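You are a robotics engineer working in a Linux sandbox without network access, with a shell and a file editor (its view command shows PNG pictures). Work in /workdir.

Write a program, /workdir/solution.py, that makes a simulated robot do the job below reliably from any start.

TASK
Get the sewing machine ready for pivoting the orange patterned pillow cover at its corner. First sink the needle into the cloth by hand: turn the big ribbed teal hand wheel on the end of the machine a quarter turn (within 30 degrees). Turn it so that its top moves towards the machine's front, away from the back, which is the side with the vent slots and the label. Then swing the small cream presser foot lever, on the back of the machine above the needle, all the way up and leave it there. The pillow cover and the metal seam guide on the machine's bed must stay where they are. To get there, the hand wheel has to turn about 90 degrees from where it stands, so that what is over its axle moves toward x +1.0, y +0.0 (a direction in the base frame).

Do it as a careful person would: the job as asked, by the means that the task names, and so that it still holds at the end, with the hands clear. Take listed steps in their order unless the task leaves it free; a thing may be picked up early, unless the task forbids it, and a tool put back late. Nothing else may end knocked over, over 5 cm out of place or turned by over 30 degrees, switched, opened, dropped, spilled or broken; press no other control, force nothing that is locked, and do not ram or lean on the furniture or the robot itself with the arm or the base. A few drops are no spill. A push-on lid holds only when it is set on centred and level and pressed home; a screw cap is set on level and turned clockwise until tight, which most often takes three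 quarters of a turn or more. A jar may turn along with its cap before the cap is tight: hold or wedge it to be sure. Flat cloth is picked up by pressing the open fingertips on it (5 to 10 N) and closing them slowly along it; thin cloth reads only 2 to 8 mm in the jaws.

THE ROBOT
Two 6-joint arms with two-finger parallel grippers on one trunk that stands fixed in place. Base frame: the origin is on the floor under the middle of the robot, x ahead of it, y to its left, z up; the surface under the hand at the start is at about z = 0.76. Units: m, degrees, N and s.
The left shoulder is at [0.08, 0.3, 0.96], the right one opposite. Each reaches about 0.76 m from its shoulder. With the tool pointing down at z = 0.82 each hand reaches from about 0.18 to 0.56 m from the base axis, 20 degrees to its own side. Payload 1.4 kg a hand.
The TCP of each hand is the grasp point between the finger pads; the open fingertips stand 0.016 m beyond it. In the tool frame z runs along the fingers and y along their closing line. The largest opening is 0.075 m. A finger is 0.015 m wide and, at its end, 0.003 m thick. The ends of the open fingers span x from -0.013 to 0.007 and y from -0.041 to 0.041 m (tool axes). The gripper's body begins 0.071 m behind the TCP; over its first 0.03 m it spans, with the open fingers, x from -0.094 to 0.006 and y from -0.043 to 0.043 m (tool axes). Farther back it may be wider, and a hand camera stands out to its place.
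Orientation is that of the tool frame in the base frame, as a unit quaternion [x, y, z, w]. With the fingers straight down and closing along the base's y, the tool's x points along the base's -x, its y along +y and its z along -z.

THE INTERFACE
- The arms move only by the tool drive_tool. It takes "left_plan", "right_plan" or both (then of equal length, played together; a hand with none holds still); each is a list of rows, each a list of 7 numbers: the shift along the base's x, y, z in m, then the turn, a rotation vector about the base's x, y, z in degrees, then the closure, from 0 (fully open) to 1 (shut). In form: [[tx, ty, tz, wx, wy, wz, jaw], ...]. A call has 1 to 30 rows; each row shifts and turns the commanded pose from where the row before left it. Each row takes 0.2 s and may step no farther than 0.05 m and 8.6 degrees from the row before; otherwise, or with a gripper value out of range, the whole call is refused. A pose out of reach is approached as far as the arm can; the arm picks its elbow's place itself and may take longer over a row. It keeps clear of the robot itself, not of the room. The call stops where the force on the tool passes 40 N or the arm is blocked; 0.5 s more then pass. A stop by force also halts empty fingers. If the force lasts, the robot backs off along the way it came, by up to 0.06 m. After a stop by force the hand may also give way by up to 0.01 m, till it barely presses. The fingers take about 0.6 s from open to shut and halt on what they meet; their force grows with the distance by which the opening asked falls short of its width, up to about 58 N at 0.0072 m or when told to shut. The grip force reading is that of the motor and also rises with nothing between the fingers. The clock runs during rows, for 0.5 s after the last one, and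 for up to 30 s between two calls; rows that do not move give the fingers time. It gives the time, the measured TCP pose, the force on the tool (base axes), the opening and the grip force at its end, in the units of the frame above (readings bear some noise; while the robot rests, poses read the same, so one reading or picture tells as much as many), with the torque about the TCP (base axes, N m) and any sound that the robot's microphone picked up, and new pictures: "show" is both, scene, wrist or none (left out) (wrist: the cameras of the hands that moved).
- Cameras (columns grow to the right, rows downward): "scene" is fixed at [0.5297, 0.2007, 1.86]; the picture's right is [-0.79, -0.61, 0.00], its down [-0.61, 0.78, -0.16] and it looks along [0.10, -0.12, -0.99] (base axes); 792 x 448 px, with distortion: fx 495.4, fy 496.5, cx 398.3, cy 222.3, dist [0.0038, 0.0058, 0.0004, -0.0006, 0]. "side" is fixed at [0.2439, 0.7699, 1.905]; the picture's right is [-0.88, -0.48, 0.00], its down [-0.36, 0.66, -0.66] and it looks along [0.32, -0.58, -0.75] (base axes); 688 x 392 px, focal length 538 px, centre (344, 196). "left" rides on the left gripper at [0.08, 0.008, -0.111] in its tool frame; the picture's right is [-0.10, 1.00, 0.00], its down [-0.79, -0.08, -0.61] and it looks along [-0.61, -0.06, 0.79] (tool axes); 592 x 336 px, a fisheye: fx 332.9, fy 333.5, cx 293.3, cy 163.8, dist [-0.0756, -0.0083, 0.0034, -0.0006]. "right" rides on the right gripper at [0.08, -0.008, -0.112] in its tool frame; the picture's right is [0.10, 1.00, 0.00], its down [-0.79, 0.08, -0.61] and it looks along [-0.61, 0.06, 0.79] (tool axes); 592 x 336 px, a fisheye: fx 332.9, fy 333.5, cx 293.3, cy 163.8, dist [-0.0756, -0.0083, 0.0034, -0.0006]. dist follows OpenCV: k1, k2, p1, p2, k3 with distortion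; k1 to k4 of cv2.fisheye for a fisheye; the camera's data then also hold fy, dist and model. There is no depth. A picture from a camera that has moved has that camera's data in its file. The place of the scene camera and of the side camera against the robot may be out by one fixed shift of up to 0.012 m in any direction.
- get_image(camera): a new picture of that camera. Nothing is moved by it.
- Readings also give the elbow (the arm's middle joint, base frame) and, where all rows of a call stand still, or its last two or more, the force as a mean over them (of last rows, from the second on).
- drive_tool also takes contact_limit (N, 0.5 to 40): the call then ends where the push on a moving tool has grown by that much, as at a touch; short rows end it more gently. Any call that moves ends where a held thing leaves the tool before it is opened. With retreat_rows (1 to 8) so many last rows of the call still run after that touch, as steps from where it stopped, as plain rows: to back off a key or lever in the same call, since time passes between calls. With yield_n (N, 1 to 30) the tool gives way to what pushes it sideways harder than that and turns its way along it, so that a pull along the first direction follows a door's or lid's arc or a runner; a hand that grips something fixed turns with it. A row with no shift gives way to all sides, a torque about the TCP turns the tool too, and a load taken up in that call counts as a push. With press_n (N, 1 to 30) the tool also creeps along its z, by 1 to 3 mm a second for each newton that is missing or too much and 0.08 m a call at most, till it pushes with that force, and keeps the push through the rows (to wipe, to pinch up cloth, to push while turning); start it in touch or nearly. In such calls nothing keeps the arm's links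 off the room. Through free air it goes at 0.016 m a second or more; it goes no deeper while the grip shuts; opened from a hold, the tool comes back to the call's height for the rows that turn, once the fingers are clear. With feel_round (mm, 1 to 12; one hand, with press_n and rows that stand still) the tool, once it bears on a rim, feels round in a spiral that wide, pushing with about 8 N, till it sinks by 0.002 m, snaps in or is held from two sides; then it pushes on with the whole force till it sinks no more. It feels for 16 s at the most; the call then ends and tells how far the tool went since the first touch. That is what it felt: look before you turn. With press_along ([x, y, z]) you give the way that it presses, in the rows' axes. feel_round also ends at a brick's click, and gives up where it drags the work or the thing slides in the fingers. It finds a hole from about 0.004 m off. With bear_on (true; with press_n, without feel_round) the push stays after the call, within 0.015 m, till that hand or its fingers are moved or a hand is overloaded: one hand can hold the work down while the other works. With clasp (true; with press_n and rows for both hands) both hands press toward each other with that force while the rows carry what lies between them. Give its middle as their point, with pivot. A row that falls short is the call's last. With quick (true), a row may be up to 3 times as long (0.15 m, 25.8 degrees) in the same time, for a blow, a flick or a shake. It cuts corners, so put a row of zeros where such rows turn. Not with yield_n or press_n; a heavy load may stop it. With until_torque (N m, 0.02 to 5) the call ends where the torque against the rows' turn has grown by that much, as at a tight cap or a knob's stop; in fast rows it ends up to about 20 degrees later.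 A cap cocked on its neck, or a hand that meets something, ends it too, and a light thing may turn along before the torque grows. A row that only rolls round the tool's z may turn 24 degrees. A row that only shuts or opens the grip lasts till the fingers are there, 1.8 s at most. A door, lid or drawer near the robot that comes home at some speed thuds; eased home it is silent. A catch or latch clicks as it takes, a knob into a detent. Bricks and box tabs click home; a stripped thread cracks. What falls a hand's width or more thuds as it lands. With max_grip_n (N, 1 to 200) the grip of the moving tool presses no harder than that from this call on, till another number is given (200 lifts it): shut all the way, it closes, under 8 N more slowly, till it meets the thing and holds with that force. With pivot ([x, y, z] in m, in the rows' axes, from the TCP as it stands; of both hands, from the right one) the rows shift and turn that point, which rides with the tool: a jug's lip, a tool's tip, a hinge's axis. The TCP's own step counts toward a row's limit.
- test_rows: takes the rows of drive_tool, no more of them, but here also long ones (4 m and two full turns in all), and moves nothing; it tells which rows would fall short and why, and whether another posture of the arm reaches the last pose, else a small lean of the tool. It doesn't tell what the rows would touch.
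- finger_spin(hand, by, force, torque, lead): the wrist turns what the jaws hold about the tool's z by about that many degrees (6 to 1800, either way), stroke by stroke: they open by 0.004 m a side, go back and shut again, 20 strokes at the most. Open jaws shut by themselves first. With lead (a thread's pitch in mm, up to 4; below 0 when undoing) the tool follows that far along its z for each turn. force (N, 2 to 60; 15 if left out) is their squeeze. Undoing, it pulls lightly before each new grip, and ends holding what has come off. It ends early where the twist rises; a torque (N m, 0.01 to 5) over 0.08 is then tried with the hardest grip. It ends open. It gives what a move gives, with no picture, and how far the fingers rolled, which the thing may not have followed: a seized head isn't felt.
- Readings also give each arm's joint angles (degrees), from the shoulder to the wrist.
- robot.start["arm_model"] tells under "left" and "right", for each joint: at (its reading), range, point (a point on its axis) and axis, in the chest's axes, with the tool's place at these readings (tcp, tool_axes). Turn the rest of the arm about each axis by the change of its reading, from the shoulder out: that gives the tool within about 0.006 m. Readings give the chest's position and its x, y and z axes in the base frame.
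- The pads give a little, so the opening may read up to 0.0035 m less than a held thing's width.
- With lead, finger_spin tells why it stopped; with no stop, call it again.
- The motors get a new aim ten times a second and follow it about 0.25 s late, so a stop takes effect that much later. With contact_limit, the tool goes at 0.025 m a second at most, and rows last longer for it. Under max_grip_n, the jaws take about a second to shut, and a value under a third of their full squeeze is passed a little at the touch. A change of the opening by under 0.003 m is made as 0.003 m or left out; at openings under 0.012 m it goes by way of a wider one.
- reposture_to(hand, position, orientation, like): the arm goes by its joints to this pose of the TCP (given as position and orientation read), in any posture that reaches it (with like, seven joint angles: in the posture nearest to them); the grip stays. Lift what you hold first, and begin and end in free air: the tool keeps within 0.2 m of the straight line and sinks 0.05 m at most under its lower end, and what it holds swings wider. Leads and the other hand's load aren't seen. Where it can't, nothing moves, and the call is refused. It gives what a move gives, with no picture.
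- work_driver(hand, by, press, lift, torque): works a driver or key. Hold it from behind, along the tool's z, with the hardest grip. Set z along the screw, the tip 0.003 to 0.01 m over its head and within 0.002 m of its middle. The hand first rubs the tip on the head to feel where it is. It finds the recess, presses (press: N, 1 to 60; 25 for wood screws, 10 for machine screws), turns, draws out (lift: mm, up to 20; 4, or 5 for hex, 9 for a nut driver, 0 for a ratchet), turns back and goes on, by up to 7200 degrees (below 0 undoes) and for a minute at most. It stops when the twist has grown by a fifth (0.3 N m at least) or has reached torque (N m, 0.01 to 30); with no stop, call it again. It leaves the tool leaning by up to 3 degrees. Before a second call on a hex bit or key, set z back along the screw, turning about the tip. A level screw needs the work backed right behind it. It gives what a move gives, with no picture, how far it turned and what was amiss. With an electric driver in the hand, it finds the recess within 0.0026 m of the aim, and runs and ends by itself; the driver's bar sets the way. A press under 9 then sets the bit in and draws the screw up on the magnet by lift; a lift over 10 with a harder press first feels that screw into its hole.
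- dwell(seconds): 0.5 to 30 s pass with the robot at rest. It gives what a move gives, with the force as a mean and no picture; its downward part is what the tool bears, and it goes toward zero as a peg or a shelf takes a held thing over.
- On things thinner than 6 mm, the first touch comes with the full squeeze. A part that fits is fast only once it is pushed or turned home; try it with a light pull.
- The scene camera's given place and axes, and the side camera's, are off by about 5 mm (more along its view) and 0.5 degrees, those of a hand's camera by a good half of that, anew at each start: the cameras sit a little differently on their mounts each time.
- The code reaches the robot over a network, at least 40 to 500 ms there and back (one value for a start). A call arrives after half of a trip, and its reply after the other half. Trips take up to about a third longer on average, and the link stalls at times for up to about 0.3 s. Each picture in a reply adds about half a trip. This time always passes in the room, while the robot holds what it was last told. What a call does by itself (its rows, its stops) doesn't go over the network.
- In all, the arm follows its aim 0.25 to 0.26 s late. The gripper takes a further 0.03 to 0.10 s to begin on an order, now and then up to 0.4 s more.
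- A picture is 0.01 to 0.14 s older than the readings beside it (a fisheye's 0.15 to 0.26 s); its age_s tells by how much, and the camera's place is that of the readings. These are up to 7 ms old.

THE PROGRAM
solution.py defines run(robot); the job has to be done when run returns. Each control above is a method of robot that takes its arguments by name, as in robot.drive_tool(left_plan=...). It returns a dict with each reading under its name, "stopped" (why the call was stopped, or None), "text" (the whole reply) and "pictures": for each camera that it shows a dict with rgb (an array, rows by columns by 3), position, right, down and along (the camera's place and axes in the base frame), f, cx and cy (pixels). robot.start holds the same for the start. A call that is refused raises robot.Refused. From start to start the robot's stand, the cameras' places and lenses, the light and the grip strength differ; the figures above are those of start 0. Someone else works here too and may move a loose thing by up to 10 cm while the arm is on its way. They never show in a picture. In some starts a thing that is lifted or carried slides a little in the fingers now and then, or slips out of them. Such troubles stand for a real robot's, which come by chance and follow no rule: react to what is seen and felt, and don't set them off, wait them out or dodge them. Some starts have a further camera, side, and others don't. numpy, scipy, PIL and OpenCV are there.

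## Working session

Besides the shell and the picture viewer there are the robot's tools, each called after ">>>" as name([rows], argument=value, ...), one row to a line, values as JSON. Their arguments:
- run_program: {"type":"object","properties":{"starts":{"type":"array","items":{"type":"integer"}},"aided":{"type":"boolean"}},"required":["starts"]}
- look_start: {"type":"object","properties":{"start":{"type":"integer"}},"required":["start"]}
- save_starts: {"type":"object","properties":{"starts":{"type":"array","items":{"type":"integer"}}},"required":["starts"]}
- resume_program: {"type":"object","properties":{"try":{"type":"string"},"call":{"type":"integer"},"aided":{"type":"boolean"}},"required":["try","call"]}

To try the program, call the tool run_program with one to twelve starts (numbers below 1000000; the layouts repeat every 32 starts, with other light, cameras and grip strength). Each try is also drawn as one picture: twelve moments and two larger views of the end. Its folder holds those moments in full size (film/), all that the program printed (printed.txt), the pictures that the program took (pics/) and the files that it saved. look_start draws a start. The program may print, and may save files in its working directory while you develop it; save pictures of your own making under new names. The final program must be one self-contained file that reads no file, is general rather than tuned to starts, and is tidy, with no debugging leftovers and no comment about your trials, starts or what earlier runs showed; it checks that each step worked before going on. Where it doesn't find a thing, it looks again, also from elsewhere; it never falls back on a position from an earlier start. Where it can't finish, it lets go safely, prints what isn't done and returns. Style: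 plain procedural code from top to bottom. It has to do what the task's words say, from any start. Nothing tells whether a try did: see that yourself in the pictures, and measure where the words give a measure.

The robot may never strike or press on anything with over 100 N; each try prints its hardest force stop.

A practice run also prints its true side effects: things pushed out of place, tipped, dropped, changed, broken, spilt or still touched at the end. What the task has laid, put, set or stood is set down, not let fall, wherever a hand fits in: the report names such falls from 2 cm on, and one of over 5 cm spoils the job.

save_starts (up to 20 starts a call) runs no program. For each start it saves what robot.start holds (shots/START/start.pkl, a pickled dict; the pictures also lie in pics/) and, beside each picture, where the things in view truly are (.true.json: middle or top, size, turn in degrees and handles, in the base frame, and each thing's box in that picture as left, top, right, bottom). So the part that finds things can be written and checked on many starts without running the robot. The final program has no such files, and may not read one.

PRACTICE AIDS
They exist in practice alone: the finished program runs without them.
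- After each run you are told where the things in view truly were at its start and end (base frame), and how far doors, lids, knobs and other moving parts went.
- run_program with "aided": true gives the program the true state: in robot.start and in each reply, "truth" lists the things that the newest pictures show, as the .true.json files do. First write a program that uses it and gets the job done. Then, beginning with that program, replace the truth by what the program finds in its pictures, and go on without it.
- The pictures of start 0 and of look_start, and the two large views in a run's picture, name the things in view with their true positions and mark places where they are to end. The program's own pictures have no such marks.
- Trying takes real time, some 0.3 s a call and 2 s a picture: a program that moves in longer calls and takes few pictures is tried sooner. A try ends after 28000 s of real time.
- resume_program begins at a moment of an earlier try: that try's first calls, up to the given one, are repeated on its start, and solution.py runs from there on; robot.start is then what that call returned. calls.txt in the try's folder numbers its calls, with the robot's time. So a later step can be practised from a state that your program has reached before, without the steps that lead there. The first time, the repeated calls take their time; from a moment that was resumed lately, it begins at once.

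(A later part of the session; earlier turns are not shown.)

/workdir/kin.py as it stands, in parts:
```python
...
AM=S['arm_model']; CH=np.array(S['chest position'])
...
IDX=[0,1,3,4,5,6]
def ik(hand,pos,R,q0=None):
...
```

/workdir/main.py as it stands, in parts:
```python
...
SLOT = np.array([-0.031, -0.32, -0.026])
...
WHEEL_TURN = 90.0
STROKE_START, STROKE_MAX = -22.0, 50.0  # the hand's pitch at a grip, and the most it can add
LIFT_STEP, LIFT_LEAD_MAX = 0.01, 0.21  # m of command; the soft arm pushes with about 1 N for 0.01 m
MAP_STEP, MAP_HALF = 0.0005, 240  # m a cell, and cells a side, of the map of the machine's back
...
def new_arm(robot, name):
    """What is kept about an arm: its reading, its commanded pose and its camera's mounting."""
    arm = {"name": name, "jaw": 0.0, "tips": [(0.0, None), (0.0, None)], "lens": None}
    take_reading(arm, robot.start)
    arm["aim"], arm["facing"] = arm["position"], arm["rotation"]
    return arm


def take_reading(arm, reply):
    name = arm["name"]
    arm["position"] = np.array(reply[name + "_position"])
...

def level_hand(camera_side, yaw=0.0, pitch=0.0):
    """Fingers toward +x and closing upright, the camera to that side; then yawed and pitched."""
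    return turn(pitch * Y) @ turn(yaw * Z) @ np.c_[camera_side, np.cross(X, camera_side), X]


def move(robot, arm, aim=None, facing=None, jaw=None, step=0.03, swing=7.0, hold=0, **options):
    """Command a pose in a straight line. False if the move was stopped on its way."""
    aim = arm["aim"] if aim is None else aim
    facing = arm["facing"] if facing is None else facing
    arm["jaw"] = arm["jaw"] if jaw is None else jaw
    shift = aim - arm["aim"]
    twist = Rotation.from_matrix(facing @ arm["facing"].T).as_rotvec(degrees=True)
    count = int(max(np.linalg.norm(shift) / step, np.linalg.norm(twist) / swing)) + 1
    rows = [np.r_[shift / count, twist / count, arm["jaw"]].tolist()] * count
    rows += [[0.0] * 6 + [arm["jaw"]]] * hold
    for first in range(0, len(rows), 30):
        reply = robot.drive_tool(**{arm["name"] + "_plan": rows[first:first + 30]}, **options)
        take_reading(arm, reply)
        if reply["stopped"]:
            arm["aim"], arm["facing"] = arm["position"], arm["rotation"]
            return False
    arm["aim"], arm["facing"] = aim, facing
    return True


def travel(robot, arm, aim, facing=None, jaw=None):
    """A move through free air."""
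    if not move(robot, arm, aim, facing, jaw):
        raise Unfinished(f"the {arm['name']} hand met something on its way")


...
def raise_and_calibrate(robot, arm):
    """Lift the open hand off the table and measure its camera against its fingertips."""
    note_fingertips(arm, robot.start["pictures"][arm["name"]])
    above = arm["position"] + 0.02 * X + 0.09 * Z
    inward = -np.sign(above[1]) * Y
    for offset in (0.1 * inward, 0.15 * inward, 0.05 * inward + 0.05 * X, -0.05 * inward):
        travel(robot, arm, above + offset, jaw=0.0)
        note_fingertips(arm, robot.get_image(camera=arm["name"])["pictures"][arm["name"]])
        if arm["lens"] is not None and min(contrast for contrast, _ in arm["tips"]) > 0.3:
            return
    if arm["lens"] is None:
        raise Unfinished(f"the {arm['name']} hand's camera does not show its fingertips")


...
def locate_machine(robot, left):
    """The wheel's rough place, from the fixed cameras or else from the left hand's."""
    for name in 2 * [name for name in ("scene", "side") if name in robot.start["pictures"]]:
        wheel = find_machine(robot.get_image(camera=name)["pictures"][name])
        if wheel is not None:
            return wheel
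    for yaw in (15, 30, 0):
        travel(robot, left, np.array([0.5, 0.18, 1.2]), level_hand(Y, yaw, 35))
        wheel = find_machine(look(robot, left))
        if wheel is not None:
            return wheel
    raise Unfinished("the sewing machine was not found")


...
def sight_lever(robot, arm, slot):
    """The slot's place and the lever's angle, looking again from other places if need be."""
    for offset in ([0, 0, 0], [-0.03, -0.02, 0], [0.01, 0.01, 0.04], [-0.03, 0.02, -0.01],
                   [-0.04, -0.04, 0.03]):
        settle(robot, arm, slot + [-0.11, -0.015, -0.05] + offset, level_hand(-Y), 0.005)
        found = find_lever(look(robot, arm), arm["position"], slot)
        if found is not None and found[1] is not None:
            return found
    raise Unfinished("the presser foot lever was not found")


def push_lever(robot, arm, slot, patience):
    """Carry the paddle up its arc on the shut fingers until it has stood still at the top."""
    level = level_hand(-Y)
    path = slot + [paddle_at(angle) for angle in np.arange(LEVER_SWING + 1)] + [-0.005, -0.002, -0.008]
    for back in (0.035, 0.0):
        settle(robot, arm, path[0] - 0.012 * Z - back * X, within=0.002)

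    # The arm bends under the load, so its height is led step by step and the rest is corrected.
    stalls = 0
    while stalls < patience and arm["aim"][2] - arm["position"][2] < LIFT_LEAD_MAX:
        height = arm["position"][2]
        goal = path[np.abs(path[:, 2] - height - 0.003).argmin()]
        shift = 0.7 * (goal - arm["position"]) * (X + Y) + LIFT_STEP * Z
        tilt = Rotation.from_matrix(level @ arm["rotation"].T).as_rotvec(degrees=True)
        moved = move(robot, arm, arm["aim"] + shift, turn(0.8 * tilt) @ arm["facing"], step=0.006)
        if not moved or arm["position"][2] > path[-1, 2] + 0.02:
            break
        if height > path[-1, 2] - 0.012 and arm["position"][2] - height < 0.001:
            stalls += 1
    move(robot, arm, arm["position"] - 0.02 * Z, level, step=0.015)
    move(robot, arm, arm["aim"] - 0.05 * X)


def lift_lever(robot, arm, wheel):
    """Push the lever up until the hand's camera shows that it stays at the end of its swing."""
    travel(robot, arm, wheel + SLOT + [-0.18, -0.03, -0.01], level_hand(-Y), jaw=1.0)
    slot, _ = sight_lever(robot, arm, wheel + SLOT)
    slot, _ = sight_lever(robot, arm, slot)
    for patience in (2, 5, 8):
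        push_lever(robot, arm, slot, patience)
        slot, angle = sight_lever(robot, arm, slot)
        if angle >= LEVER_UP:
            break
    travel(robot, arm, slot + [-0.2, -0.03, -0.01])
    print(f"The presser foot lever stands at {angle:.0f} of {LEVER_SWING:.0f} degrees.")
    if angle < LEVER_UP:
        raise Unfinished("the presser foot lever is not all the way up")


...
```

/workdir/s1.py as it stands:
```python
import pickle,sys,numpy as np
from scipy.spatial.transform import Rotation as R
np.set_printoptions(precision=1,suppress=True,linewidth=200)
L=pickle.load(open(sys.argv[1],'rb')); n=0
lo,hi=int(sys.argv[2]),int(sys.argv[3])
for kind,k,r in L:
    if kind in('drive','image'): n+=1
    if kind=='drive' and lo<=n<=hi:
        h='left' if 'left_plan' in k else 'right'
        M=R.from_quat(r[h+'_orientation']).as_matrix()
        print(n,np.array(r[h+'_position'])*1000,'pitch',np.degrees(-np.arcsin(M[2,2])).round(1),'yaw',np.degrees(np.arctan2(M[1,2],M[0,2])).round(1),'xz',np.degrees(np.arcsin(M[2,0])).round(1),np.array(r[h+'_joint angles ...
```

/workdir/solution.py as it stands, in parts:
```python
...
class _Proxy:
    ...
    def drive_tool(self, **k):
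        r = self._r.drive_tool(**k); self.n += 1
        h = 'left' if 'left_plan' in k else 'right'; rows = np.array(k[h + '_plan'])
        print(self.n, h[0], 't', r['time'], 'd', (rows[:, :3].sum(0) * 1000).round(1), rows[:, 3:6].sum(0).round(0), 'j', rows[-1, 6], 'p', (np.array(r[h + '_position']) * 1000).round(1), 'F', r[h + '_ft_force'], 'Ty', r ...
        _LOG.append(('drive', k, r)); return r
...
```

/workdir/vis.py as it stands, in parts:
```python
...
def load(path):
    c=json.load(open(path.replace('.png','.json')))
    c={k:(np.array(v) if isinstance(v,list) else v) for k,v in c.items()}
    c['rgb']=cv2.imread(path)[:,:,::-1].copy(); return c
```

>>> run_program(starts=[10,12], aided=true)

```text
start 10: the program ran to its end; ended at 16 s after 15 calls; force stops 1, the hardest at 44 N; side effects: scrap blue is still touched; foot lever was not taken as far as it goes; picture: runs/009_start10/film.png
truly, at the start (base frame, m): hand wheel middle [0.692, 0.16, 1.006], turned to 0.0 degrees (shut 0.0, open 360.0); presser foot lever middle [0.631, -0.16, 0.957], turned to -0.0 degrees (shut 0.0, open 70.0); pillow front panel middle [0.605, -0.239, 0.792], its own corners [[0.705, -0.363, 0.761], [0.717, -0.138, 0.843], [0.54, -0.092, 0.767], [0.606, -0.254, 0.766]], 71% lying open; magnetic seam guide middle [0.692, -0.126, 0.846], turned 90.0 degrees; practice square middle [0.45, 0.34, 0.76], its own corners [[0.515, 0.275, 0.76], [0.515, 0.405, 0.76], [0.385, 0.405, 0.76], [0.385, 0.275, 0.76]], 100% lying open; thread spool middle [0.254, 0.31, 0.802], turned 90.0 degrees; thread spool middle [0.254, 0.258, 0.802], turned 90.0 degrees; sewing machine cord middle [0.519, -0.256, 0.772]; thread spool middle [0.254, 0.362, 0.802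], turned 90.0 degrees; thread spool middle [0.254, 0.206, 0.802], turned 90.0 degrees; thread spool middle [0.254, 0.414, 0.802], turned 90.0 degrees; thread rack middle [0.23, 0.31, 0.788], turned 90.0 degrees; thread spool middle [0.206, 0.31, 0.802], turned 90.0 degrees; thread spool middle [0.206, 0.258, 0.802], turned 90.0 degrees; thread spool middle [0.206, 0.362, 0.802], turned 90.0 degrees; thread spool middle [0.206, 0.206, 0.802], turned 90.0 degrees
truly, at the end (base frame, m): hand wheel middle [0.692, 0.16, 1.006], turned to 0.0 degrees (shut 0.0, open 360.0); presser foot lever middle [0.631, -0.16, 0.957], turned to -0.0 degrees (shut 0.0, open 70.0); pillow front panel middle [0.605, -0.239, 0.792], its own corners [[0.705, -0.363, 0.761], [0.717, -0.138, 0.843], [0.54, -0.092, 0.767], [0.606, -0.254, 0.766]], 71% lying open; magnetic seam guide middle [0.692, -0.126, 0.846], turned 90.0 degrees; thread spool middle [0.254, 0.206, 0.802], turned 90.0 degrees; thread spool middle [0.254, 0.258, 0.802], turned 90.0 degrees; thread spool middle [0.254, 0.31, 0.802], turned 90.0 degrees; practice square middle [0.45, 0.341, 0.76], its own corners [[0.516, 0.277, 0.76], [0.515, 0.407, 0.76], [0.385, 0.405, 0.76], [0.386, 0.275, 0.76]], 100% lying open; sewing machine cord middle [0.519, -0.256, 0.772]; thread spool middle [0.206, 0.206, 0.802], turned 90.0 degrees; thread spool middle [0.206, 0.258, 0.802], turned 90.0 degrees; thread rack middle [0.23, 0.31, 0.788], turned 90.0 degrees; thread spool middle [0.254, 0.362, 0.802], turned 90.0 degrees; thread spool middle [0.206, 0.31, 0.802], turned 90.0 degrees; thread spool middle [0.206, 0.362, 0.802], turned 90.0 degrees; pillow back panel middle [0.606, -0.239, 0.792], its own corners [[0.707, -0.363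, 0.76], [0.717, -0.138, 0.841], [0.541, -0.092, 0.767], [0.609, -0.254, 0.767]], 71% lying open
truly, parts that move: hand wheel turns from 0 (shut) to 360 (open) degrees: 0 at the start, 0 to 0 on the way, 0 at the end; presser foot lever turns from 0 (shut) to 70 (open) degrees: -0 at the start, -0 to -0 on the way, -0 at the end; power switch turns from -12 (shut) to 12 (open) degrees: 12 at the start, 12 to 12 on the way, 12 at the end; winder spindle turns from 0 (shut) to 360 (open) degrees: -0 at the start, -0 to -0 on the way, -0 at the end

start 12: the program ran to its end; ended at 13 s after 15 calls; force stops 1, the hardest at 42 N; side effects: foot lever was not taken as far as it goes; picture: runs/009_start12/film.png
truly, at the start (base frame, m): hand wheel middle [0.742, 0.21, 1.006], turned to 0.0 degrees (shut 0.0, open 360.0); presser foot lever middle [0.681, -0.11, 0.957], turned to -0.0 degrees (shut 0.0, open 70.0); pillow front panel middle [0.655, -0.189, 0.792], its own corners [[0.755, -0.313, 0.761], [0.767, -0.088, 0.843], [0.59, -0.042, 0.767], [0.656, -0.204, 0.766]], 71% lying open; magnetic seam guide middle [0.742, -0.076, 0.846], turned 90.0 degrees; thread spool middle [0.304, 0.308, 0.802], turned 90.0 degrees; thread spool middle [0.304, 0.256, 0.802], turned 90.0 degrees; thread spool middle [0.304, 0.36, 0.802], turned 90.0 degrees; thread spool middle [0.256, 0.308, 0.802], turned 90.0 degrees; thread spool middle [0.304, 0.412, 0.802], turned 90.0 degrees; thread spool middle [0.256, 0.256, 0.802], turned 90.0 degrees; thread spool middle [0.256, 0.36, 0.802], turned 90.0 degrees; thread rack middle [0.28, 0.36, 0.788], turned 90.0 degrees; practice square middle [0.5, 0.39, 0.76], its own corners [[0.565, 0.325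, 0.76], [0.565, 0.455, 0.76], [0.435, 0.455, 0.76], [0.435, 0.325, 0.76]], 100% lying open; thread spool middle [0.256, 0.412, 0.802], turned 90.0 degrees; thread spool middle [0.304, 0.464, 0.802], turned 90.0 degrees; sewing machine cord middle [0.569, -0.206, 0.772]
truly, at the end (base frame, m): hand wheel middle [0.742, 0.21, 1.006], turned to 0.0 degrees (shut 0.0, open 360.0); presser foot lever middle [0.681, -0.11, 0.957], turned to -0.0 degrees (shut 0.0, open 70.0); pillow front panel middle [0.655, -0.189, 0.792], its own corners [[0.755, -0.313, 0.761], [0.767, -0.088, 0.843], [0.59, -0.042, 0.767], [0.656, -0.204, 0.766]], 71% lying open; magnetic seam guide middle [0.742, -0.076, 0.846], turned 90.0 degrees; thread spool middle [0.304, 0.256, 0.802], turned 90.0 degrees; thread spool middle [0.304, 0.308, 0.802], turned 90.0 degrees; thread spool middle [0.256, 0.256, 0.802], turned 90.0 degrees; thread spool middle [0.256, 0.308, 0.802], turned 90.0 degrees; thread spool middle [0.304, 0.36, 0.802], turned 90.0 degrees; thread rack middle [0.28, 0.36, 0.788], turned 90.0 degrees; thread spool middle [0.256, 0.36, 0.802], turned 90.0 degrees; thread spool middle [0.304, 0.412, 0.802], turned 90.0 degrees; practice square middle [0.5, 0.39, 0.76], its own corners [[0.565, 0.325, 0.76], [0.565, 0.455, 0.76], [0.435, 0.455, 0.76], [0.435, 0.325, 0.76]], 100% lying open; sewing machine cord middle [0.569, -0.206, 0.772]; bobbin middle [0.715, 0.328, 0.769], turned -150.0 degrees; empty bobbin middle [0.715, 0.358, 0.769], turned -110.0 degrees
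truly, parts that move: hand wheel turns from 0 (shut) to 360 (open) degrees: 0 at the start, 0 to 0 on the way, 0 at the end; presser foot lever turns from 0 (shut) to 70 (open) degrees: -0 at the start, -0 to -0 on the way, -0 at the end; winder spindle turns from 0 (shut) to 360 (open) degrees: -0 at the start, -0 to -0 on the way, -0 at the end
```

```bash
cd /workdir && for s in 10 12; do grep -v '^ *$' runs/009_start$s/printed.txt | grep -v note_fing | cut -c1-260; done; python s1.py runs/009_start10/log.pkl 1 20; python - <<'E'
import pickle
for kind,k,r in pickle.load(open('/workdir/runs/009_start10/log.pkl','rb')):
    if kind=='drive' and r['stopped']: print(r['text'][-700:])
E
```

```text
1 l t 1.7 d [  20. -100.   90.] [0. 0. 0.] j 0.0 p [417.1 197.8 976.8] F [-2.1, 1.0, -0.8] Ty -0.04 w 0.0749 0.1  wheel=0.0 lever=-0.0 
2 image left wheel=0.0 lever=-0.0
3 image scene wheel=0.0 lever=-0.0
   > find_machine None
4 image side wheel=0.0 lever=-0.0
   > find_machine None
5 image scene wheel=0.0 lever=-0.0
   > find_machine None
6 image side wheel=0.0 lever=-0.0
   > find_machine None
7 l t 5.2 d [ 82.1 -16.6 224.3] [ 53. -32. -74.] j 0.0 p [425.8 196.5 998.9] F [-4.4, 1.0, -2.8] Ty -0.06 w 0.0749 0.0  wheel=0.0 lever=-0.0 
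8 image left wheel=0.0 lever=-0.0
   > find_machine None
9 l t 7.1 d [0. 0. 0.] [ 9.  0. 12.] j 0.0 p [423.9 197.7 996.5] F [-1.6, 1.3, -0.6] Ty 0.0 w 0.0749 0.0  wheel=0.0 lever=-0.0 
10 image left wheel=0.0 lever=-0.0
   > find_machine None
11 l t 9.5 d [0. 0. 0.] [-17.   0. -25.] j 0.0 p [423.2 195.3 990.4] F [5.1, -2.1, 1.8] Ty 0.01 w 0.0749 0.0  wheel=0.0 lever=-0.0 
12 image left wheel=0.0 lever=-0.0
   > find_machine None
Not done: turning the hand wheel and raising the presser foot lever (the sewing machine was not found).
13 l t 13.2 d [ -76.8   15.3 -209.6] [-40.  51.  53.] j 0.0 p [374.3 213.  828.5] F [-0.7, 1.2, 22.4] Ty -1.04 w 0.0738 0.0  wheel=0.0 lever=-0.0 
14 l t 14.4 d [0. 0. 0.] [0. 0. 0.] j 0.0 p [373.6 212.8 828.6] F [2.1, 1.6, 21.8] Ty -1.03 w 0.0738 0.1  wheel=0.0 lever=-0.0 
15 l t 16.2 d [ -45.5   79.5 -129.7] [0. 0. 0.] j 0.0 p [378.4 221.1 849.3] F [1.6, 0.1, 3.5] Ty -0.15 w 0.0745 0.0 stopped in row 5 (left hand): the force on the tool passed its limit at 44 N (the readings are from after the stop); the commanded pose is now t
1 l t 1.6 d [  20. -100.   90.] [0. 0. 0.] j 0.0 p [415.4 200.8 976.5] F [-11.5, 3.5, -3.5] Ty -0.04 w 0.0749 0.1  wheel=0.0 lever=-0.0 
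2 image left wheel=0.0 lever=-0.0
3 image scene wheel=0.0 lever=-0.0
   > find_machine None
4 image side wheel=0.0 lever=-0.0
   > find_machine None
5 image scene wheel=0.0 lever=-0.0
   > find_machine None
6 image side wheel=0.0 lever=-0.0
   > find_machine None
7 l t 3.5 d [ 82.6 -19.5 224.7] [ 52. -31. -75.] j 0.0 p [ 423.7  199.1 1000.4] F [-6.1, 3.0, -3.7] Ty -0.03 w 0.0749 0.0  wheel=0.0 lever=-0.0 
8 image left wheel=0.0 lever=-0.0
   > find_machine None
9 l t 5.0 d [0. 0. 0.] [ 9.  0. 12.] j 0.0 p [423.2 199.5 997.7] F [0.6, 0.0, 0.9] Ty -0.05 w 0.0749 0.0  wheel=0.0 lever=-0.0 
10 image left wheel=0.0 lever=-0.0
   > find_machine None
11 l t 6.9 d [0. 0. 0.] [-17.   0. -25.] j 0.0 p [422.  199.4 989. ] F [1.6, -0.8, -0.3] Ty 0.01 w 0.0749 0.0  wheel=0.0 lever=-0.0 
12 image left wheel=0.0 lever=-0.0
   > find_machine None
Not done: turning the hand wheel and raising the presser foot lever (the sewing machine was not found).
13 l t 10.2 d [ -78.    19.4 -211. ] [-40.  50.  54.] j 0.0 p [369.7 219.  824.9] F [1.1, 0.5, 22.9] Ty -0.98 w 0.0735 0.1  wheel=0.0 lever=-0.0 
14 l t 11.2 d [0. 0. 0.] [0. 0. 0.] j 0.0 p [369.7 219.  825.1] F [1.4, 1.3, 21.5] Ty -0.92 w 0.0735 0.0  wheel=0.0 lever=-0.0 
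15 l t 12.7 d [ -47.6   80.8 -130.2] [0. 0. 0.] j 0.0 p [374.  226.8 842.3] F [-2.3, -0.4, 6.9] Ty -0.14 w 0.0717 0.1 stopped in row 5 (left hand): the force on the tool passed its limit at 42 N (the readings are from after the stop); the commanded pose is now
1 [417.1 197.8 976.8] pitch 88.9 yaw -49.8 xz -0.7 [14.2 32.1  0.  63.9 83.1 89.4 13.4] [-2.1, 1.0, -0.8] [-0.04, -0.04, -0.09]
7 [425.8 196.5 998.9] pitch 83.6 yaw 45.9 xz -3.8 [17.3 33.7  0.  56.1 87.3 95.7  8.9] [-4.4, 1.0, -2.8] [-0.03, -0.06, 0.01]
9 [423.9 197.7 996.5] pitch 79.9 yaw 61.5 xz -4.4 [18.3 33.8  0.  56.6 87.7 99.9 15.4] [-1.6, 1.3, -0.6] [-0.07, 0.0, -0.01]
11 [423.2 195.3 990.4] pitch 80.0 yaw -67.5 xz -7.5 [ 13.9  28.7   0.   65.5  79.8  82.  -12. ] [5.1, -2.1, 1.8] [0.08, 0.01, 0.06]
13 [374.3 213.  828.5] pitch 27.9 yaw -94.2 xz 36.1 [-11.2  50.5   0.   99.4  56.8  31.5  11.3] [-0.7, 1.2, 22.4] [2.32, -1.04, -0.01]
14 [373.6 212.8 828.6] pitch 27.3 yaw -93.8 xz 36.4 [-11.4  50.5   0.   99.8  56.5  31.   11.4] [2.1, 1.6, 21.8] [2.24, -1.03, -0.05]
15 [378.4 221.1 849.3] pitch 17.5 yaw -89.8 xz 41.4 [-14.3  54.2   0.   96.9  66.4  22.2   4.3] [1.6, 0.1, 3.5] [0.35, -0.15, 0.08]
.1139]
right_position: [0.3981, -0.3017, 0.8845]
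right_orientation: [-0.001, 1.0, 0.001, 0.002]
right_ft_force: [-0.3, 0.1, -0.1]
right_ft_torque: [0.03, -0.02, -0.01]
right_gripper_width: 0.0749
right_finger_force: 0.1
right_joint angles: [-0.3, 26.8, 0.0, 93.2, 59.7, 89.9, -0.3]
right_elbow: [0.199, -0.301, 1.1959]
left joints allow a turn about the tool's z of: [130.0, -110.0]
chest position: [-0.0003, -0.0001, 0.9597]
chest axes: [[1.0, 0.0, 0.0002], [0.0, 1.0, 0.0002], [-0.0002, -0.0002, 1.0]]
stops so far: 1, the hardest at 44 N
stopped in row 5 (left hand): the force on the tool passed its limit at 44 N (the readings are from after the stop); the commanded pose is now the measured one
```

View /workdir/runs/009_start10/film.png

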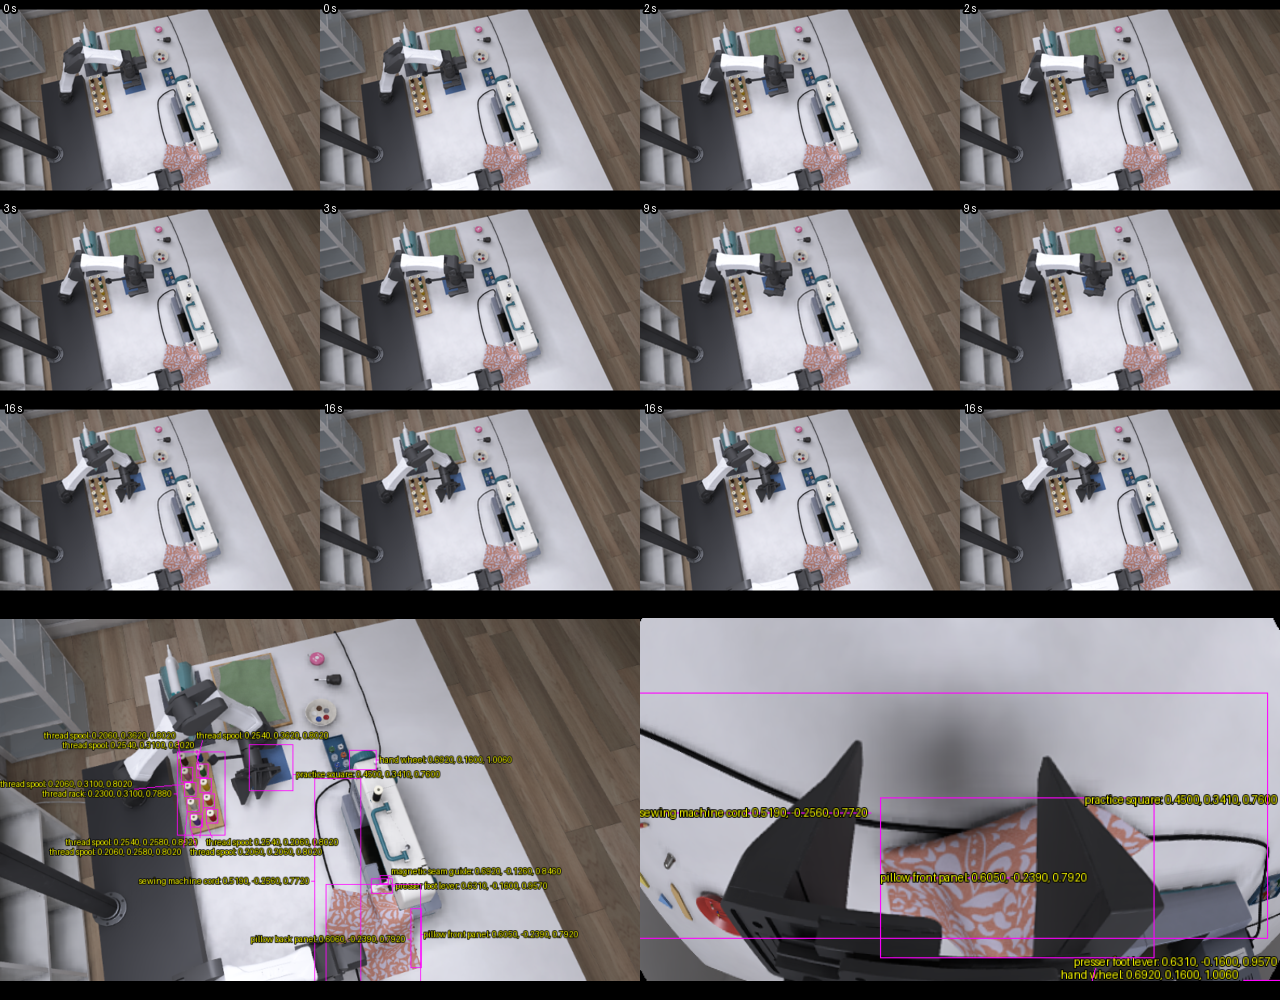

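```bash
cd /workdir && python - <<'E'
import pickle,glob
D=[(k,r) for kind,k,r in pickle.load(open('/workdir/runs/009_start10/log.pkl','rb')) if kind=='drive']
print(D[1][1].keys())
for i in (1,2,3,4):
    t=D[i][1]['text']; print(i,len(D[i][0]['left_plan']),repr(D[i][1]['stopped']),'|',t[t.index('chest axes'):].split('\n',1)[1:] )
# any extra lines in the normal runs?
import collections,re
C=collections.Counter()
for f in glob.glob('runs/00[5-8]*/log.pkl'):
    for kind,k,r in pickle.load(open(f,'rb')):
        if kind=='drive':
            for l in r['text'].split('\n'):
                if not l.startswith(('time','left_','right_','chest')): C[re.sub(r'-?[\d.]+','#',l)[:200]]+=1
for k,v in C.items(): print(v,k)
E
cat kin.py | head -60
```

```text
dict_keys(['stopped', 'text', 'time', 'left_position', 'left_orientation', 'left_ft_force', 'left_ft_torque', 'left_gripper_width', 'left_finger_force', 'left_joint angles', 'left_elbow', 'left hand out of reach, approached as far as the arm can', 'right_position', 'right_orientation', 'right_ft_force', 'right_ft_torque', 'right_gripper_width', 'right_finger_force', 'right_joint angles', 'right_elbow', "left joints allow a turn about the tool's z of", 'chest position', 'chest axes', 'truth', 'pictures'])
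1 14 None | []
2 3 None | []
3 5 None | []
4 12 None | []
431 left joints allow a turn about the tool's z of: [#, #]
317 right joints allow a turn about the tool's z of: [#, #]
6 stops so far: #
1 stopped in row # (right hand): the arm was blocked (hand on something outside); the commanded pose is now the measured one
import numpy as np, pickle
from scipy.spatial.transform import Rotation as Ro
from scipy.optimize import least_squares
S=pickle.load(open('/workdir/shots/0/start.pkl','rb'))
AM=S['arm_model']; CH=np.array(S['chest position'])
def fk(hand,q,pts=False):
    m=AM[hand]; R=np.eye(3); t=np.zeros(3); P=[]
    for a,p,ax,qi in zip(m['at'],m['point'],m['axis'],q):
        p=np.array(p); ax=np.array(ax,float)
        P.append(R@p+t+CH)
        if not ax.any(): continue
        Rj=Ro.from_rotvec(ax/np.linalg.norm(ax)*np.radians(qi-a)).as_matrix()
        t=t+R@(p-Rj@p); R=R@Rj
    pos=R@np.array(m['tcp'])+t+CH
    Rt=R@np.array(m['tool_axes']).T
    return (pos,Rt,P) if pts else (pos,Rt)
IDX=[0,1,3,4,5,6]
def ik(hand,pos,R,q0=None):
    m=AM[hand]; rng=np.array(m['range'])[IDX]
    q0=np.array(m['at'] if q0 is None else q0,float)
    def full(x):
        q=np.zeros(7); q[IDX]=x; return q
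    def res(x):
        p,Rt=fk(hand,full(x))
        return np.r_[(p-pos)*1000, Ro.from_matrix(Rt@R.T).as_rotvec(degrees=True)*2]
    r=least_squares(res,np.clip(q0[IDX],rng[:,0]+.1,rng[:,1]-.1),bounds=(rng[:,0],rng[:,1]))
    return full(r.x),np.linalg.norm(r.fun[:3]),np.linalg.norm(r.fun[3:])/2
def frame(z,x):
    z=np.array(z,float); z/=np.linalg.norm(z); x=np.array(x,float); x-=z*(x@z); x/=np.linalg.norm(x)
    return np.c_[x,np.cross(z,x),z]
if __name__=='__main__':
    np.set_printoptions(precision=1,suppress=True,linewidth=150)
    for W in ([.742,.21,1.006],[.692,.16,1.006],[.742,.16,1.006]):
        print(W)
        for sx in (-1,1):
            q=np.array([0,40,0,60,0,90,90*sx])
            for pitch in range(-60,91,15):
                a=np.radians(pitch)
                R=frame([np.cos(a),0,-np.sin(a)],[0,sx,0])
                best=min((ik('left',np.array(W),R,np.r_[q[:6],s]) for s in (-90,90)),key=lambda r:r[1]+r[2])
                print(sx,pitch,best[0],'%.1f %.1f'%best[1:])
```

```bash
cd /workdir && python - <<'E'
import pickle,glob
D=[(k,r) for kind,k,r in pickle.load(open('/workdir/runs/009_start10/log.pkl','rb')) if kind=='drive']
for i in range(len(D)):
    print(i,[l for l in D[i][1]['text'].split('\n') if not l.startswith(('time','left_','right_','chest'))], [(k,v) for k,v in D[i][1].items() if 'reach' in k])
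import kin; print(kin.AM['left']['range'])
E
cat > t15.py <<'E'
import numpy as np
from kin import *
from main import level_hand,Y,Z,X,turn,SLOT
np.set_printoptions(precision=0,suppress=True,linewidth=150)
rng=np.array(AM['left']['range'])
def path(hand,p0,R0,q,p1,R1):
    tw=Ro.from_matrix(R1@R0.T).as_rotvec(); worst=0; marg=999
    for t in np.linspace(0,1,12)[1:]:
        q,e1,e2=ik(hand,p0+t*(p1-p0),Ro.from_rotvec(t*tw).as_matrix()@R0,q); worst=max(worst,e1+e2)
        r=np.array(AM[hand]['range']); m=np.minimum(q-r[:,0],r[:,1]-q)[IDX]
        if m.min()<marg: marg=m.min(); j=m.argmin()+1
    return q,round(worst,1),'margin %.0f J%d'%(marg,j)
if __name__=='__main__':
    R0=np.diag([-1.,1,-1]); 
    for off in ([0,-.1,0],[0,-.15,0],[.05,-.05,0],[0,.05,0]):
        p0=np.array([.416,.298,.978])+off; q0,e,_=ik('left',p0,R0); print('cal',off,q0,round(e,1))
        for tgt,f in (([.5,.18,1.2],(15,35)),([.52,.22,1.08],(10,15)),([.52,.22,1.05],(0,0)),([.572,.28,1.016],(-30,-5)),([.622,.33,1.016],(-30,-5))):
            print('   ',tgt,f,*path('left',p0,R0,q0,np.array(tgt),level_hand(Y,*f)))
E
python t15.py
```

```text
0 ["left joints allow a turn about the tool's z of: [130.0, -100.0]"] []
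1 ['left hand out of reach, approached as far as the arm can: row 2 (row 2: joint 4 at its end (1 is at the shoulder); short by 0.01 m and 3.0 degrees)', "left joints allow a turn about the tool's z of: [130.0, -110.0]"] [('left hand out of reach, approached as far as the arm can', 'row 2 (row 2: joint 4 at its end (1 is at the shoulder); short by 0.01 m and 3.0 degrees)')]
2 ["left joints allow a turn about the tool's z of: [140.0, -100.0]"] []
3 ["left joints allow a turn about the tool's z of: [110.0, -130.0]"] []
4 ["left joints allow a turn about the tool's z of: [130.0, -110.0]"] []
5 ["left joints allow a turn about the tool's z of: [130.0, -110.0]"] []
6 ["left joints allow a turn about the tool's z of: [130.0, -110.0]", 'stops so far: 1, the hardest at 44 N', 'stopped in row 5 (left hand): the force on the tool passed its limit at 44 N (the readings are from after the stop); the commanded pose is now the measured one'] []
[[-148.0, 173.0], [-88.0, 118.0], [0.0, 0.0], [2.0, 175.0], [-88.0, 88.0], [2.0, 178.0], [-118.0, 118.0]]
cal [0, -0.1, 0] [14. 33.  0. 63. 85. 90. 14.] 0.0
    [0.5, 0.18, 1.2] (15, 35) [ 33.  21.   0.  52.  64. 130. -66.] 7.6 margin 0 J4
    [0.52, 0.22, 1.08] (10, 15) [ 26.   3.   0. 119. -14. 125. -82.] 0.0 margin 4 J4
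    [0.52, 0.22, 1.05] (0, 0) [ 23.   9.   0. 138. -56. 113. -90.] 0.0 margin 7 J4
    [0.572, 0.28, 1.016] (-30, -5) [ -4.  24.   0. 134. -74.  56. -90.] 0.0 margin 12 J4
    [0.622, 0.33, 1.016] (-30, -5) [-11.  33.   0. 119. -68.  49. -89.] 0.0 margin 11 J4
cal [0, -0.15, 0] [21. 37.  0. 55. 87. 90. 21.] 0.0
    [0.5, 0.18, 1.2] (15, 35) [ 33.  21.   0.  52.  64. 130. -66.] 11.5 margin 0 J4
    [0.52, 0.22, 1.08] (10, 15) [ 26.   3.   0. 119. -14. 125. -82.] 0.0 margin 0 J4
    [0.52, 0.22, 1.05] (0, 0) [ 23.   9.   0. 138. -56. 113. -90.] 0.0 margin 4 J4
    [0.572, 0.28, 1.016] (-30, -5) [ -4.  24.   0. 134. -74.  56. -90.] 0.0 margin 9 J4
    [0.622, 0.33, 1.016] (-30, -5) [-11.  33.   0. 119. -68.  49. -89.] 0.0 margin 8 J4
cal [0.05, -0.05, 0] [ 7. 42.  0. 47. 88. 90.  7.] 2.1
    [0.5, 0.18, 1.2] (15, 35) [ 33.  21.   0.  52.  64. 130. -66.] 8.7 margin 0 J4
    [0.52, 0.22, 1.08] (10, 15) [ 26.   3.   0. 119. -14. 125. -82.] 1.6 margin 0 J4
    [0.52, 0.22, 1.05] (0, 0) [ 23.   9.   0. 138. -56. 113. -90.] 0.0 margin 2 J4
    [0.572, 0.28, 1.016] (-30, -5) [ -4.  24.   0. 134. -74.  56. -90.] 0.0 margin 7 J4
    [0.622, 0.33, 1.016] (-30, -5) [-11.  33.   0. 119. -68.  49. -89.] 0.0 margin 6 J4
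cal [0, 0.05, 0] [-7. 30.  0. 67. 83. 90. -7.] 0.0
    [0.5, 0.18, 1.2] (15, 35) [ 33.  21.   0.  52.  64. 130. -66.] 0.0 margin 2 J4
    [0.52, 0.22, 1.08] (10, 15) [ 26.   3.   0. 119. -14. 125. -82.] 0.0 margin 9 J4
    [0.52, 0.22, 1.05] (0, 0) [ 23.   9.   0. 138. -56. 113. -90.] 0.0 margin 12 J4
    [0.572, 0.28, 1.016] (-30, -5) [ -4.  24.   0. 134. -74.  56. -90.] 0.0 margin 14 J4
    [0.622, 0.33, 1.016] (-30, -5) [-11.  33.   0. 119. -68.  49. -89.] 0.0 margin 15 J4
```

```bash
cd /workdir && cat > t16.py <<'E'
from t15 import *
import itertools
R0=np.diag([-1.,1,-1])
def marg(hand,q):
    r=np.array(AM[hand]['range']); m=np.minimum(q-r[:,0],r[:,1]-q)[IDX]; return m.min(),m.argmin()+1
print('calibration')
for dx,dz in((.02,.09),(0,.07),(-.01,.08),(0,.06)):
    print(dx,dz,[int(ik('left',np.array([.398+dx,.298,.89+dz])+off,R0)[0][4]) for off in([0,-.1,0],[0,-.15,0],[.03,-.05,0],[0,.05,0])])
print('wheel')
for pitch in(-22,-18,-15,-10,28,32,35,40):
    out=[]
    for W in ([.742,.21,1.006],[.692,.16,1.006],[.742,.16,1.006]):
        worst=(99,0)
        for dx,dy,dz in itertools.product((-.035,.035),(.0,.11),(-.04,.04)):
            q,e1,e2=ik('left',np.array(W)+[dx,dy,dz],level_hand(Y,-45,pitch),[-4,60,0,70,-60 if pitch<0 else 10,41,-88])
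            m=marg('left',q); m=(m[0]-e1-e2,m[1]); worst=min(worst,m)
        out.append('%.0f J%d'%worst)
    print(pitch,out)
print('left waypoints')
for off,f in(([-.12,.12,.01],(-30,-5)),([-.2,.12,.01],(-30,0))):
    for W in ([.742,.21,1.006],[.692,.16,1.006]):
        print(off,W,min('%02.0f J%d'%marg('left',ik('left',np.array(W)+off+[dx,0,dz],level_hand(Y,*f),[-4,30,0,130,-60,50,-88])[0]) for dx in(-.02,.02) for dz in(-.01,.01)))
print('right')
for off,pitch in(([-.18,-.03,-.01],0),([-.11,-.015,-.05],0),([-.14,-.035,-.05],0),([-.14,.005,-.06],0),([-.15,-.055,-.02],0),([-.2,-.03,-.01],0),([-.078,0,-.05],0),([-.05,0,.06],-8),([-.05,0,.2],-28)):
    out=[]
    for W in ([.742,.21,1.006],[.692,.16,1.006],[.742,.16,1.006]):
        worst=(99,0)
        for dx,dz in itertools.product((-.03,.03),(-.04,.04)):
            q,e1,e2=ik('right',np.array(W)+SLOT+off+[dx,0,dz],level_hand(-Y,0,pitch),[28,50,0,100,-60,118,-90])
            m=marg('right',q); worst=min(worst,(m[0]-e1-e2,m[1]))
        out.append('%.0f J%d'%worst)
    print(off,pitch,out)
E
python t16.py; for s in 007_start1 008_start4 008_start7; do python s1.py runs/$s/log.pkl 1 200 | awk -F'[][]' '{split($4,a," "); if(a[5]<m)m=a[5]; if(a[5]>M)M=a[5]} END{print "J4 range",m,M}'; done
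```

```text
calibration
0.02 0.09 [85, 87, 87, 83]
0 0.07 [77, 79, 80, 76]
-0.01 0.08 [78, 80, 81, 77]
0 0.06 [75, 77, 78, 74]
wheel
-22 ['4 J4', '-5 J4', '5 J4']
-18 ['8 J4', '-1 J4', '9 J4']
-15 ['12 J4', '3 J4', '13 J4']
-10 ['20 J4', '11 J4', '20 J4']
28 ['-2 J3', '23 J6', '1 J3']
32 ['-7 J3', '22 J6', '-4 J3']
35 ['-11 J3', '11 J3', '-7 J3']
40 ['-17 J3', '5 J3', '-14 J3']
left waypoints
[-0.12, 0.12, 0.01] [0.742, 0.21, 1.006] 16 J4
[-0.12, 0.12, 0.01] [0.692, 0.16, 1.006] 10 J4
[-0.2, 0.12, 0.01] [0.742, 0.21, 1.006] 18 J4
[-0.2, 0.12, 0.01] [0.692, 0.16, 1.006] 15 J4
right
[-0.18, -0.03, -0.01] 0 ['4 J4', '-5 J4', '-0 J4']
[-0.11, -0.015, -0.05] 0 ['9 J4', '-3 J4', '4 J4']
[-0.14, -0.035, -0.05] 0 ['2 J4', '-8 J4', '-2 J4']
[-0.14, 0.005, -0.06] 0 ['5 J4', '-6 J4', '-0 J4']
[-0.15, -0.055, -0.02] 0 ['4 J4', '-5 J4', '-0 J4']
[-0.2, -0.03, -0.01] 0 ['1 J4', '-6 J4', '-2 J4']
[-0.078, 0, -0.05] 0 ['15 J4', '2 J4', '11 J4']
[-0.05, 0, 0.06] -8 ['21 J4', '11 J4', '18 J4']
[-0.05, 0, 0.2] -28 ['13 J4', '4 J4', '11 J4']
J4 range -82.7 83.7
J4 range -83. 87.2
J4 range -83.8 84.2
```

```bash
cd /workdir && python - <<'E'
s=open('main.py').read()
def rep(a,b,n=1):
    global s
    assert s.count(a)==n,(a,s.count(a)); s=s.replace(a,b)
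rep('''    """Command a pose in a straight line. False if the move was stopped on its way."""''','''    """Command a pose in a straight line. False if the move was stopped or left the arm's reach."""''')
rep('''    shift = aim - arm["aim"]
''','''    lead, lean = arm["aim"] - arm["position"], arm["facing"] @ arm["rotation"].T
    shift = aim - arm["aim"]
''')
rep('''            arm["aim"], arm["facing"] = arm["position"], arm["rotation"]
            return False
''','''            arm["aim"], arm["facing"] = arm["position"], arm["rotation"]
            return False
        if "out of reach" in reply["text"]:  # the call ends at that row, and the command with it
            arm["aim"], arm["facing"] = arm["position"] + lead, lean @ arm["rotation"]
            return False
''')
rep('''hand met something on its way")''','''hand met something or could not reach its goal")''')
rep('''above = arm["position"] + 0.02 * X + 0.09 * Z''','''above = arm["position"] + 0.07 * Z''')
rep('0.05 * inward + 0.05 * X','0.05 * inward + 0.03 * X')
rep('STROKE_START, STROKE_MAX = -22.0, 50.0','STROKE_START, STROKE_MAX = -15.0, 47.0')
rep('''    for yaw in (15, 30, 0):
        travel(robot, left, np.array([0.5, 0.18, 1.2]), level_hand(Y, yaw, 35))
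''','''    travel(robot, left, np.array([0.5, 0.22, 1.08]), level_hand(Y, 0, 10))
    for yaw in (15, 30, 0):
        travel(robot, left, np.array([0.52, 0.18, 1.22]), level_hand(Y, yaw, 30))
''')
rep('LIFT_STEP, LIFT_LEAD_MAX =',"LIFT_PITCH = 8.0  # fingers a little downward, which keeps the wrist off its stop\nLIFT_STEP, LIFT_LEAD_MAX =")
rep('''slot + [-0.11, -0.015, -0.05] + offset, level_hand(-Y), 0.005)''','''slot + [-0.11, -0.015, -0.055] + offset, level_hand(-Y, 0, LIFT_PITCH), 0.005)''')
rep('    level = level_hand(-Y)\n','    facing = level_hand(-Y, 0, LIFT_PITCH)\n')
rep('Rotation.from_matrix(level @ arm','Rotation.from_matrix(facing @ arm')
rep('- 0.02 * Z, level, step','- 0.02 * Z, facing, step')
rep('[-0.18, -0.03, -0.01], level_hand(-Y), jaw','[-0.18, -0.03, -0.01], level_hand(-Y, 0, LIFT_PITCH), jaw')
rep('def level_hand(camera_side, yaw=0.0, pitch=0.0)','def level_hand(camera_side, yaw, pitch)')
open('main.py','w').write(s)
w=open('wrap.txt').read()
w=w.replace("if 'sound' in l or 'heard' in l]","if 'sound' in l or 'heard' in l or 'reach' in l]")
open('wrap.txt','w').write(w)
E
cat > t17.py <<'E'
from t15 import *
R0=np.diag([-1.,1,-1])
def lowest(hand,p0,p1,R1):
    tw=Ro.from_matrix(R1@R0.T).as_rotvec()
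    pts=np.array([[x,y,z] for x in(-.094,.13) for y in(-.045,.045) for z in(-.07,-.15)]+[[0,y,.016] for y in(-.041,.041)])
    return min(((p0+t*(p1-p0))+pts@(Ro.from_rotvec(t*tw).as_matrix()@R0).T)[:,2].min() for t in np.linspace(0,1,20)).round(3)
for off in ([0,-.1,0],[0,-.15,0],[.03,-.05,0],[0,.05,0]):
    p0=np.array([.396,.298,.958])+off; q0,e,_=ik('left',p0,R0)
    for tgt,f in (([.5,.22,1.08],(0,10)),([.572,.28,1.016],(-30,-5)),([.622,.33,1.016],(-30,-5))):
        print('L',off,tgt,*path('left',p0,R0,q0,np.array(tgt),level_hand(Y,*f))[1:],lowest('left',p0,np.array(tgt),level_hand(Y,*f)))
    p0=p0*[1,-1,1]; q0,e,_=ik('right',p0,R0)
    for W in ([.742,.21,1.006],[.692,.16,1.006]):
        t=np.array(W)+SLOT+[-.18,-.03,-.01]
        print('R',off,*path('right',p0,R0,q0,t,level_hand(-Y,0,8))[1:],lowest('right',p0,t,level_hand(-Y,0,8)))
p=np.array([.5,.22,1.08]);R=level_hand(Y,0,10);q=ik('left',p,R,[20,9,0,130,-40,110,-90])[0]
for tgt,f in(([.52,.18,1.22],(15,30)),([.52,.18,1.22],(30,30)),([.52,.18,1.22],(0,30)),([.572,.28,1.016],(-30,-5))):
    q,*o=path('left',p,R,q,np.array(tgt),level_hand(Y,*f)); print(tgt,f,q,o); p=np.array(tgt);R=level_hand(Y,*f)
E
python t17.py; cat main.py faults.txt wrap.txt > solution.py
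```

```text
L [0, -0.1, 0] [0.5, 0.22, 1.08] 0.0 margin 13 J4 0.942
L [0, -0.1, 0] [0.572, 0.28, 1.016] 0.0 margin 14 J4 0.932
L [0, -0.1, 0] [0.622, 0.33, 1.016] 0.0 margin 18 J4 0.932
R [0, -0.1, 0] 0.0 margin 15 J4 0.924
R [0, -0.1, 0] 0.0 margin 15 J4 0.924
L [0, -0.15, 0] [0.5, 0.22, 1.08] 0.0 margin 10 J4 0.942
L [0, -0.15, 0] [0.572, 0.28, 1.016] 0.0 margin 14 J4 0.932
L [0, -0.15, 0] [0.622, 0.33, 1.016] 0.0 margin 15 J4 0.932
R [0, -0.15, 0] 0.0 margin 11 J4 0.924
R [0, -0.15, 0] 0.0 margin 12 J4 0.924
L [0.03, -0.05, 0] [0.5, 0.22, 1.08] 0.0 margin 12 J4 0.942
L [0.03, -0.05, 0] [0.572, 0.28, 1.016] 0.0 margin 14 J4 0.932
L [0.03, -0.05, 0] [0.622, 0.33, 1.016] 0.0 margin 17 J4 0.932
R [0.03, -0.05, 0] 0.0 margin 14 J4 0.924
R [0.03, -0.05, 0] 0.0 margin 15 J4 0.924
L [0, 0.05, 0] [0.5, 0.22, 1.08] 0.0 margin 17 J4 0.942
L [0, 0.05, 0] [0.572, 0.28, 1.016] 0.0 margin 14 J4 0.932
L [0, 0.05, 0] [0.622, 0.33, 1.016] 0.0 margin 20 J4 0.932
R [0, 0.05, 0] 0.0 margin 19 J4 0.924
R [0, 0.05, 0] 0.0 margin 20 J4 0.924
[0.52, 0.18, 1.22] (15, 30) [ 32.  23.   0.  48.  60. 131. -69.] [np.float64(0.0), 'margin 28 J4']
[0.52, 0.18, 1.22] (30, 30) [ 34.  44.   0.  14.  82. 147. -62.] [np.float64(2.6), 'margin 6 J4']
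[0.52, 0.18, 1.22] (0, 30) [ 27.  42.   0.   2.  88. 114. -71.] [np.float64(15.4), 'margin 0 J3']
[0.572, 0.28, 1.016] (-30, -5) [ -4.  24.   0. 134. -74.  56. -90.] [np.float64(93.5), 'margin 0 J4']
```

```bash
cd /workdir && cat > t17.py <<'E'
from t15 import *
p=np.array([.5,.22,1.08]);R=level_hand(Y,0,10);q=ik('left',p,R,[20,9,0,130,-40,110,-90])[0]
T=[.5,.2,1.17]
for tgt,f in((T,(15,25)),(T,(30,25)),(T,(0,25)),([.572,.28,1.016],(-30,-5))):
    q,*o=path('left',p,R,q,np.array(tgt),level_hand(Y,*f)); print(tgt,f,q,o); p=np.array(tgt);R=level_hand(Y,*f)
E
python t17.py; sed -i 's/np.array(\[0.52, 0.18, 1.22\]), level_hand(Y, yaw, 30)/np.array([0.5, 0.2, 1.17]), level_hand(Y, yaw, 25)/' main.py; grep -n "1.17" main.py; cat main.py faults.txt wrap.txt > solution.py
```

```text
[0.5, 0.2, 1.17] (15, 25) [ 31.   6.   0.  86.  32. 133. -73.] [np.float64(0.0), 'margin 33 J6']
[0.5, 0.2, 1.17] (30, 25) [ 34.  18.   0.  72.  45. 148. -63.] [np.float64(0.0), 'margin 30 J5']
[0.5, 0.2, 1.17] (0, 25) [ 26.  -2.   0.  94.  25. 114. -78.] [np.float64(0.0), 'margin 32 J5']
[0.572, 0.28, 1.016] (-30, -5) [ -4.  24.   0. 134. -74.  56. -90.] [np.float64(0.0), 'margin 14 J4']
423:        travel(robot, left, np.array([0.5, 0.2, 1.17]), level_hand(Y, yaw, 25))
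```

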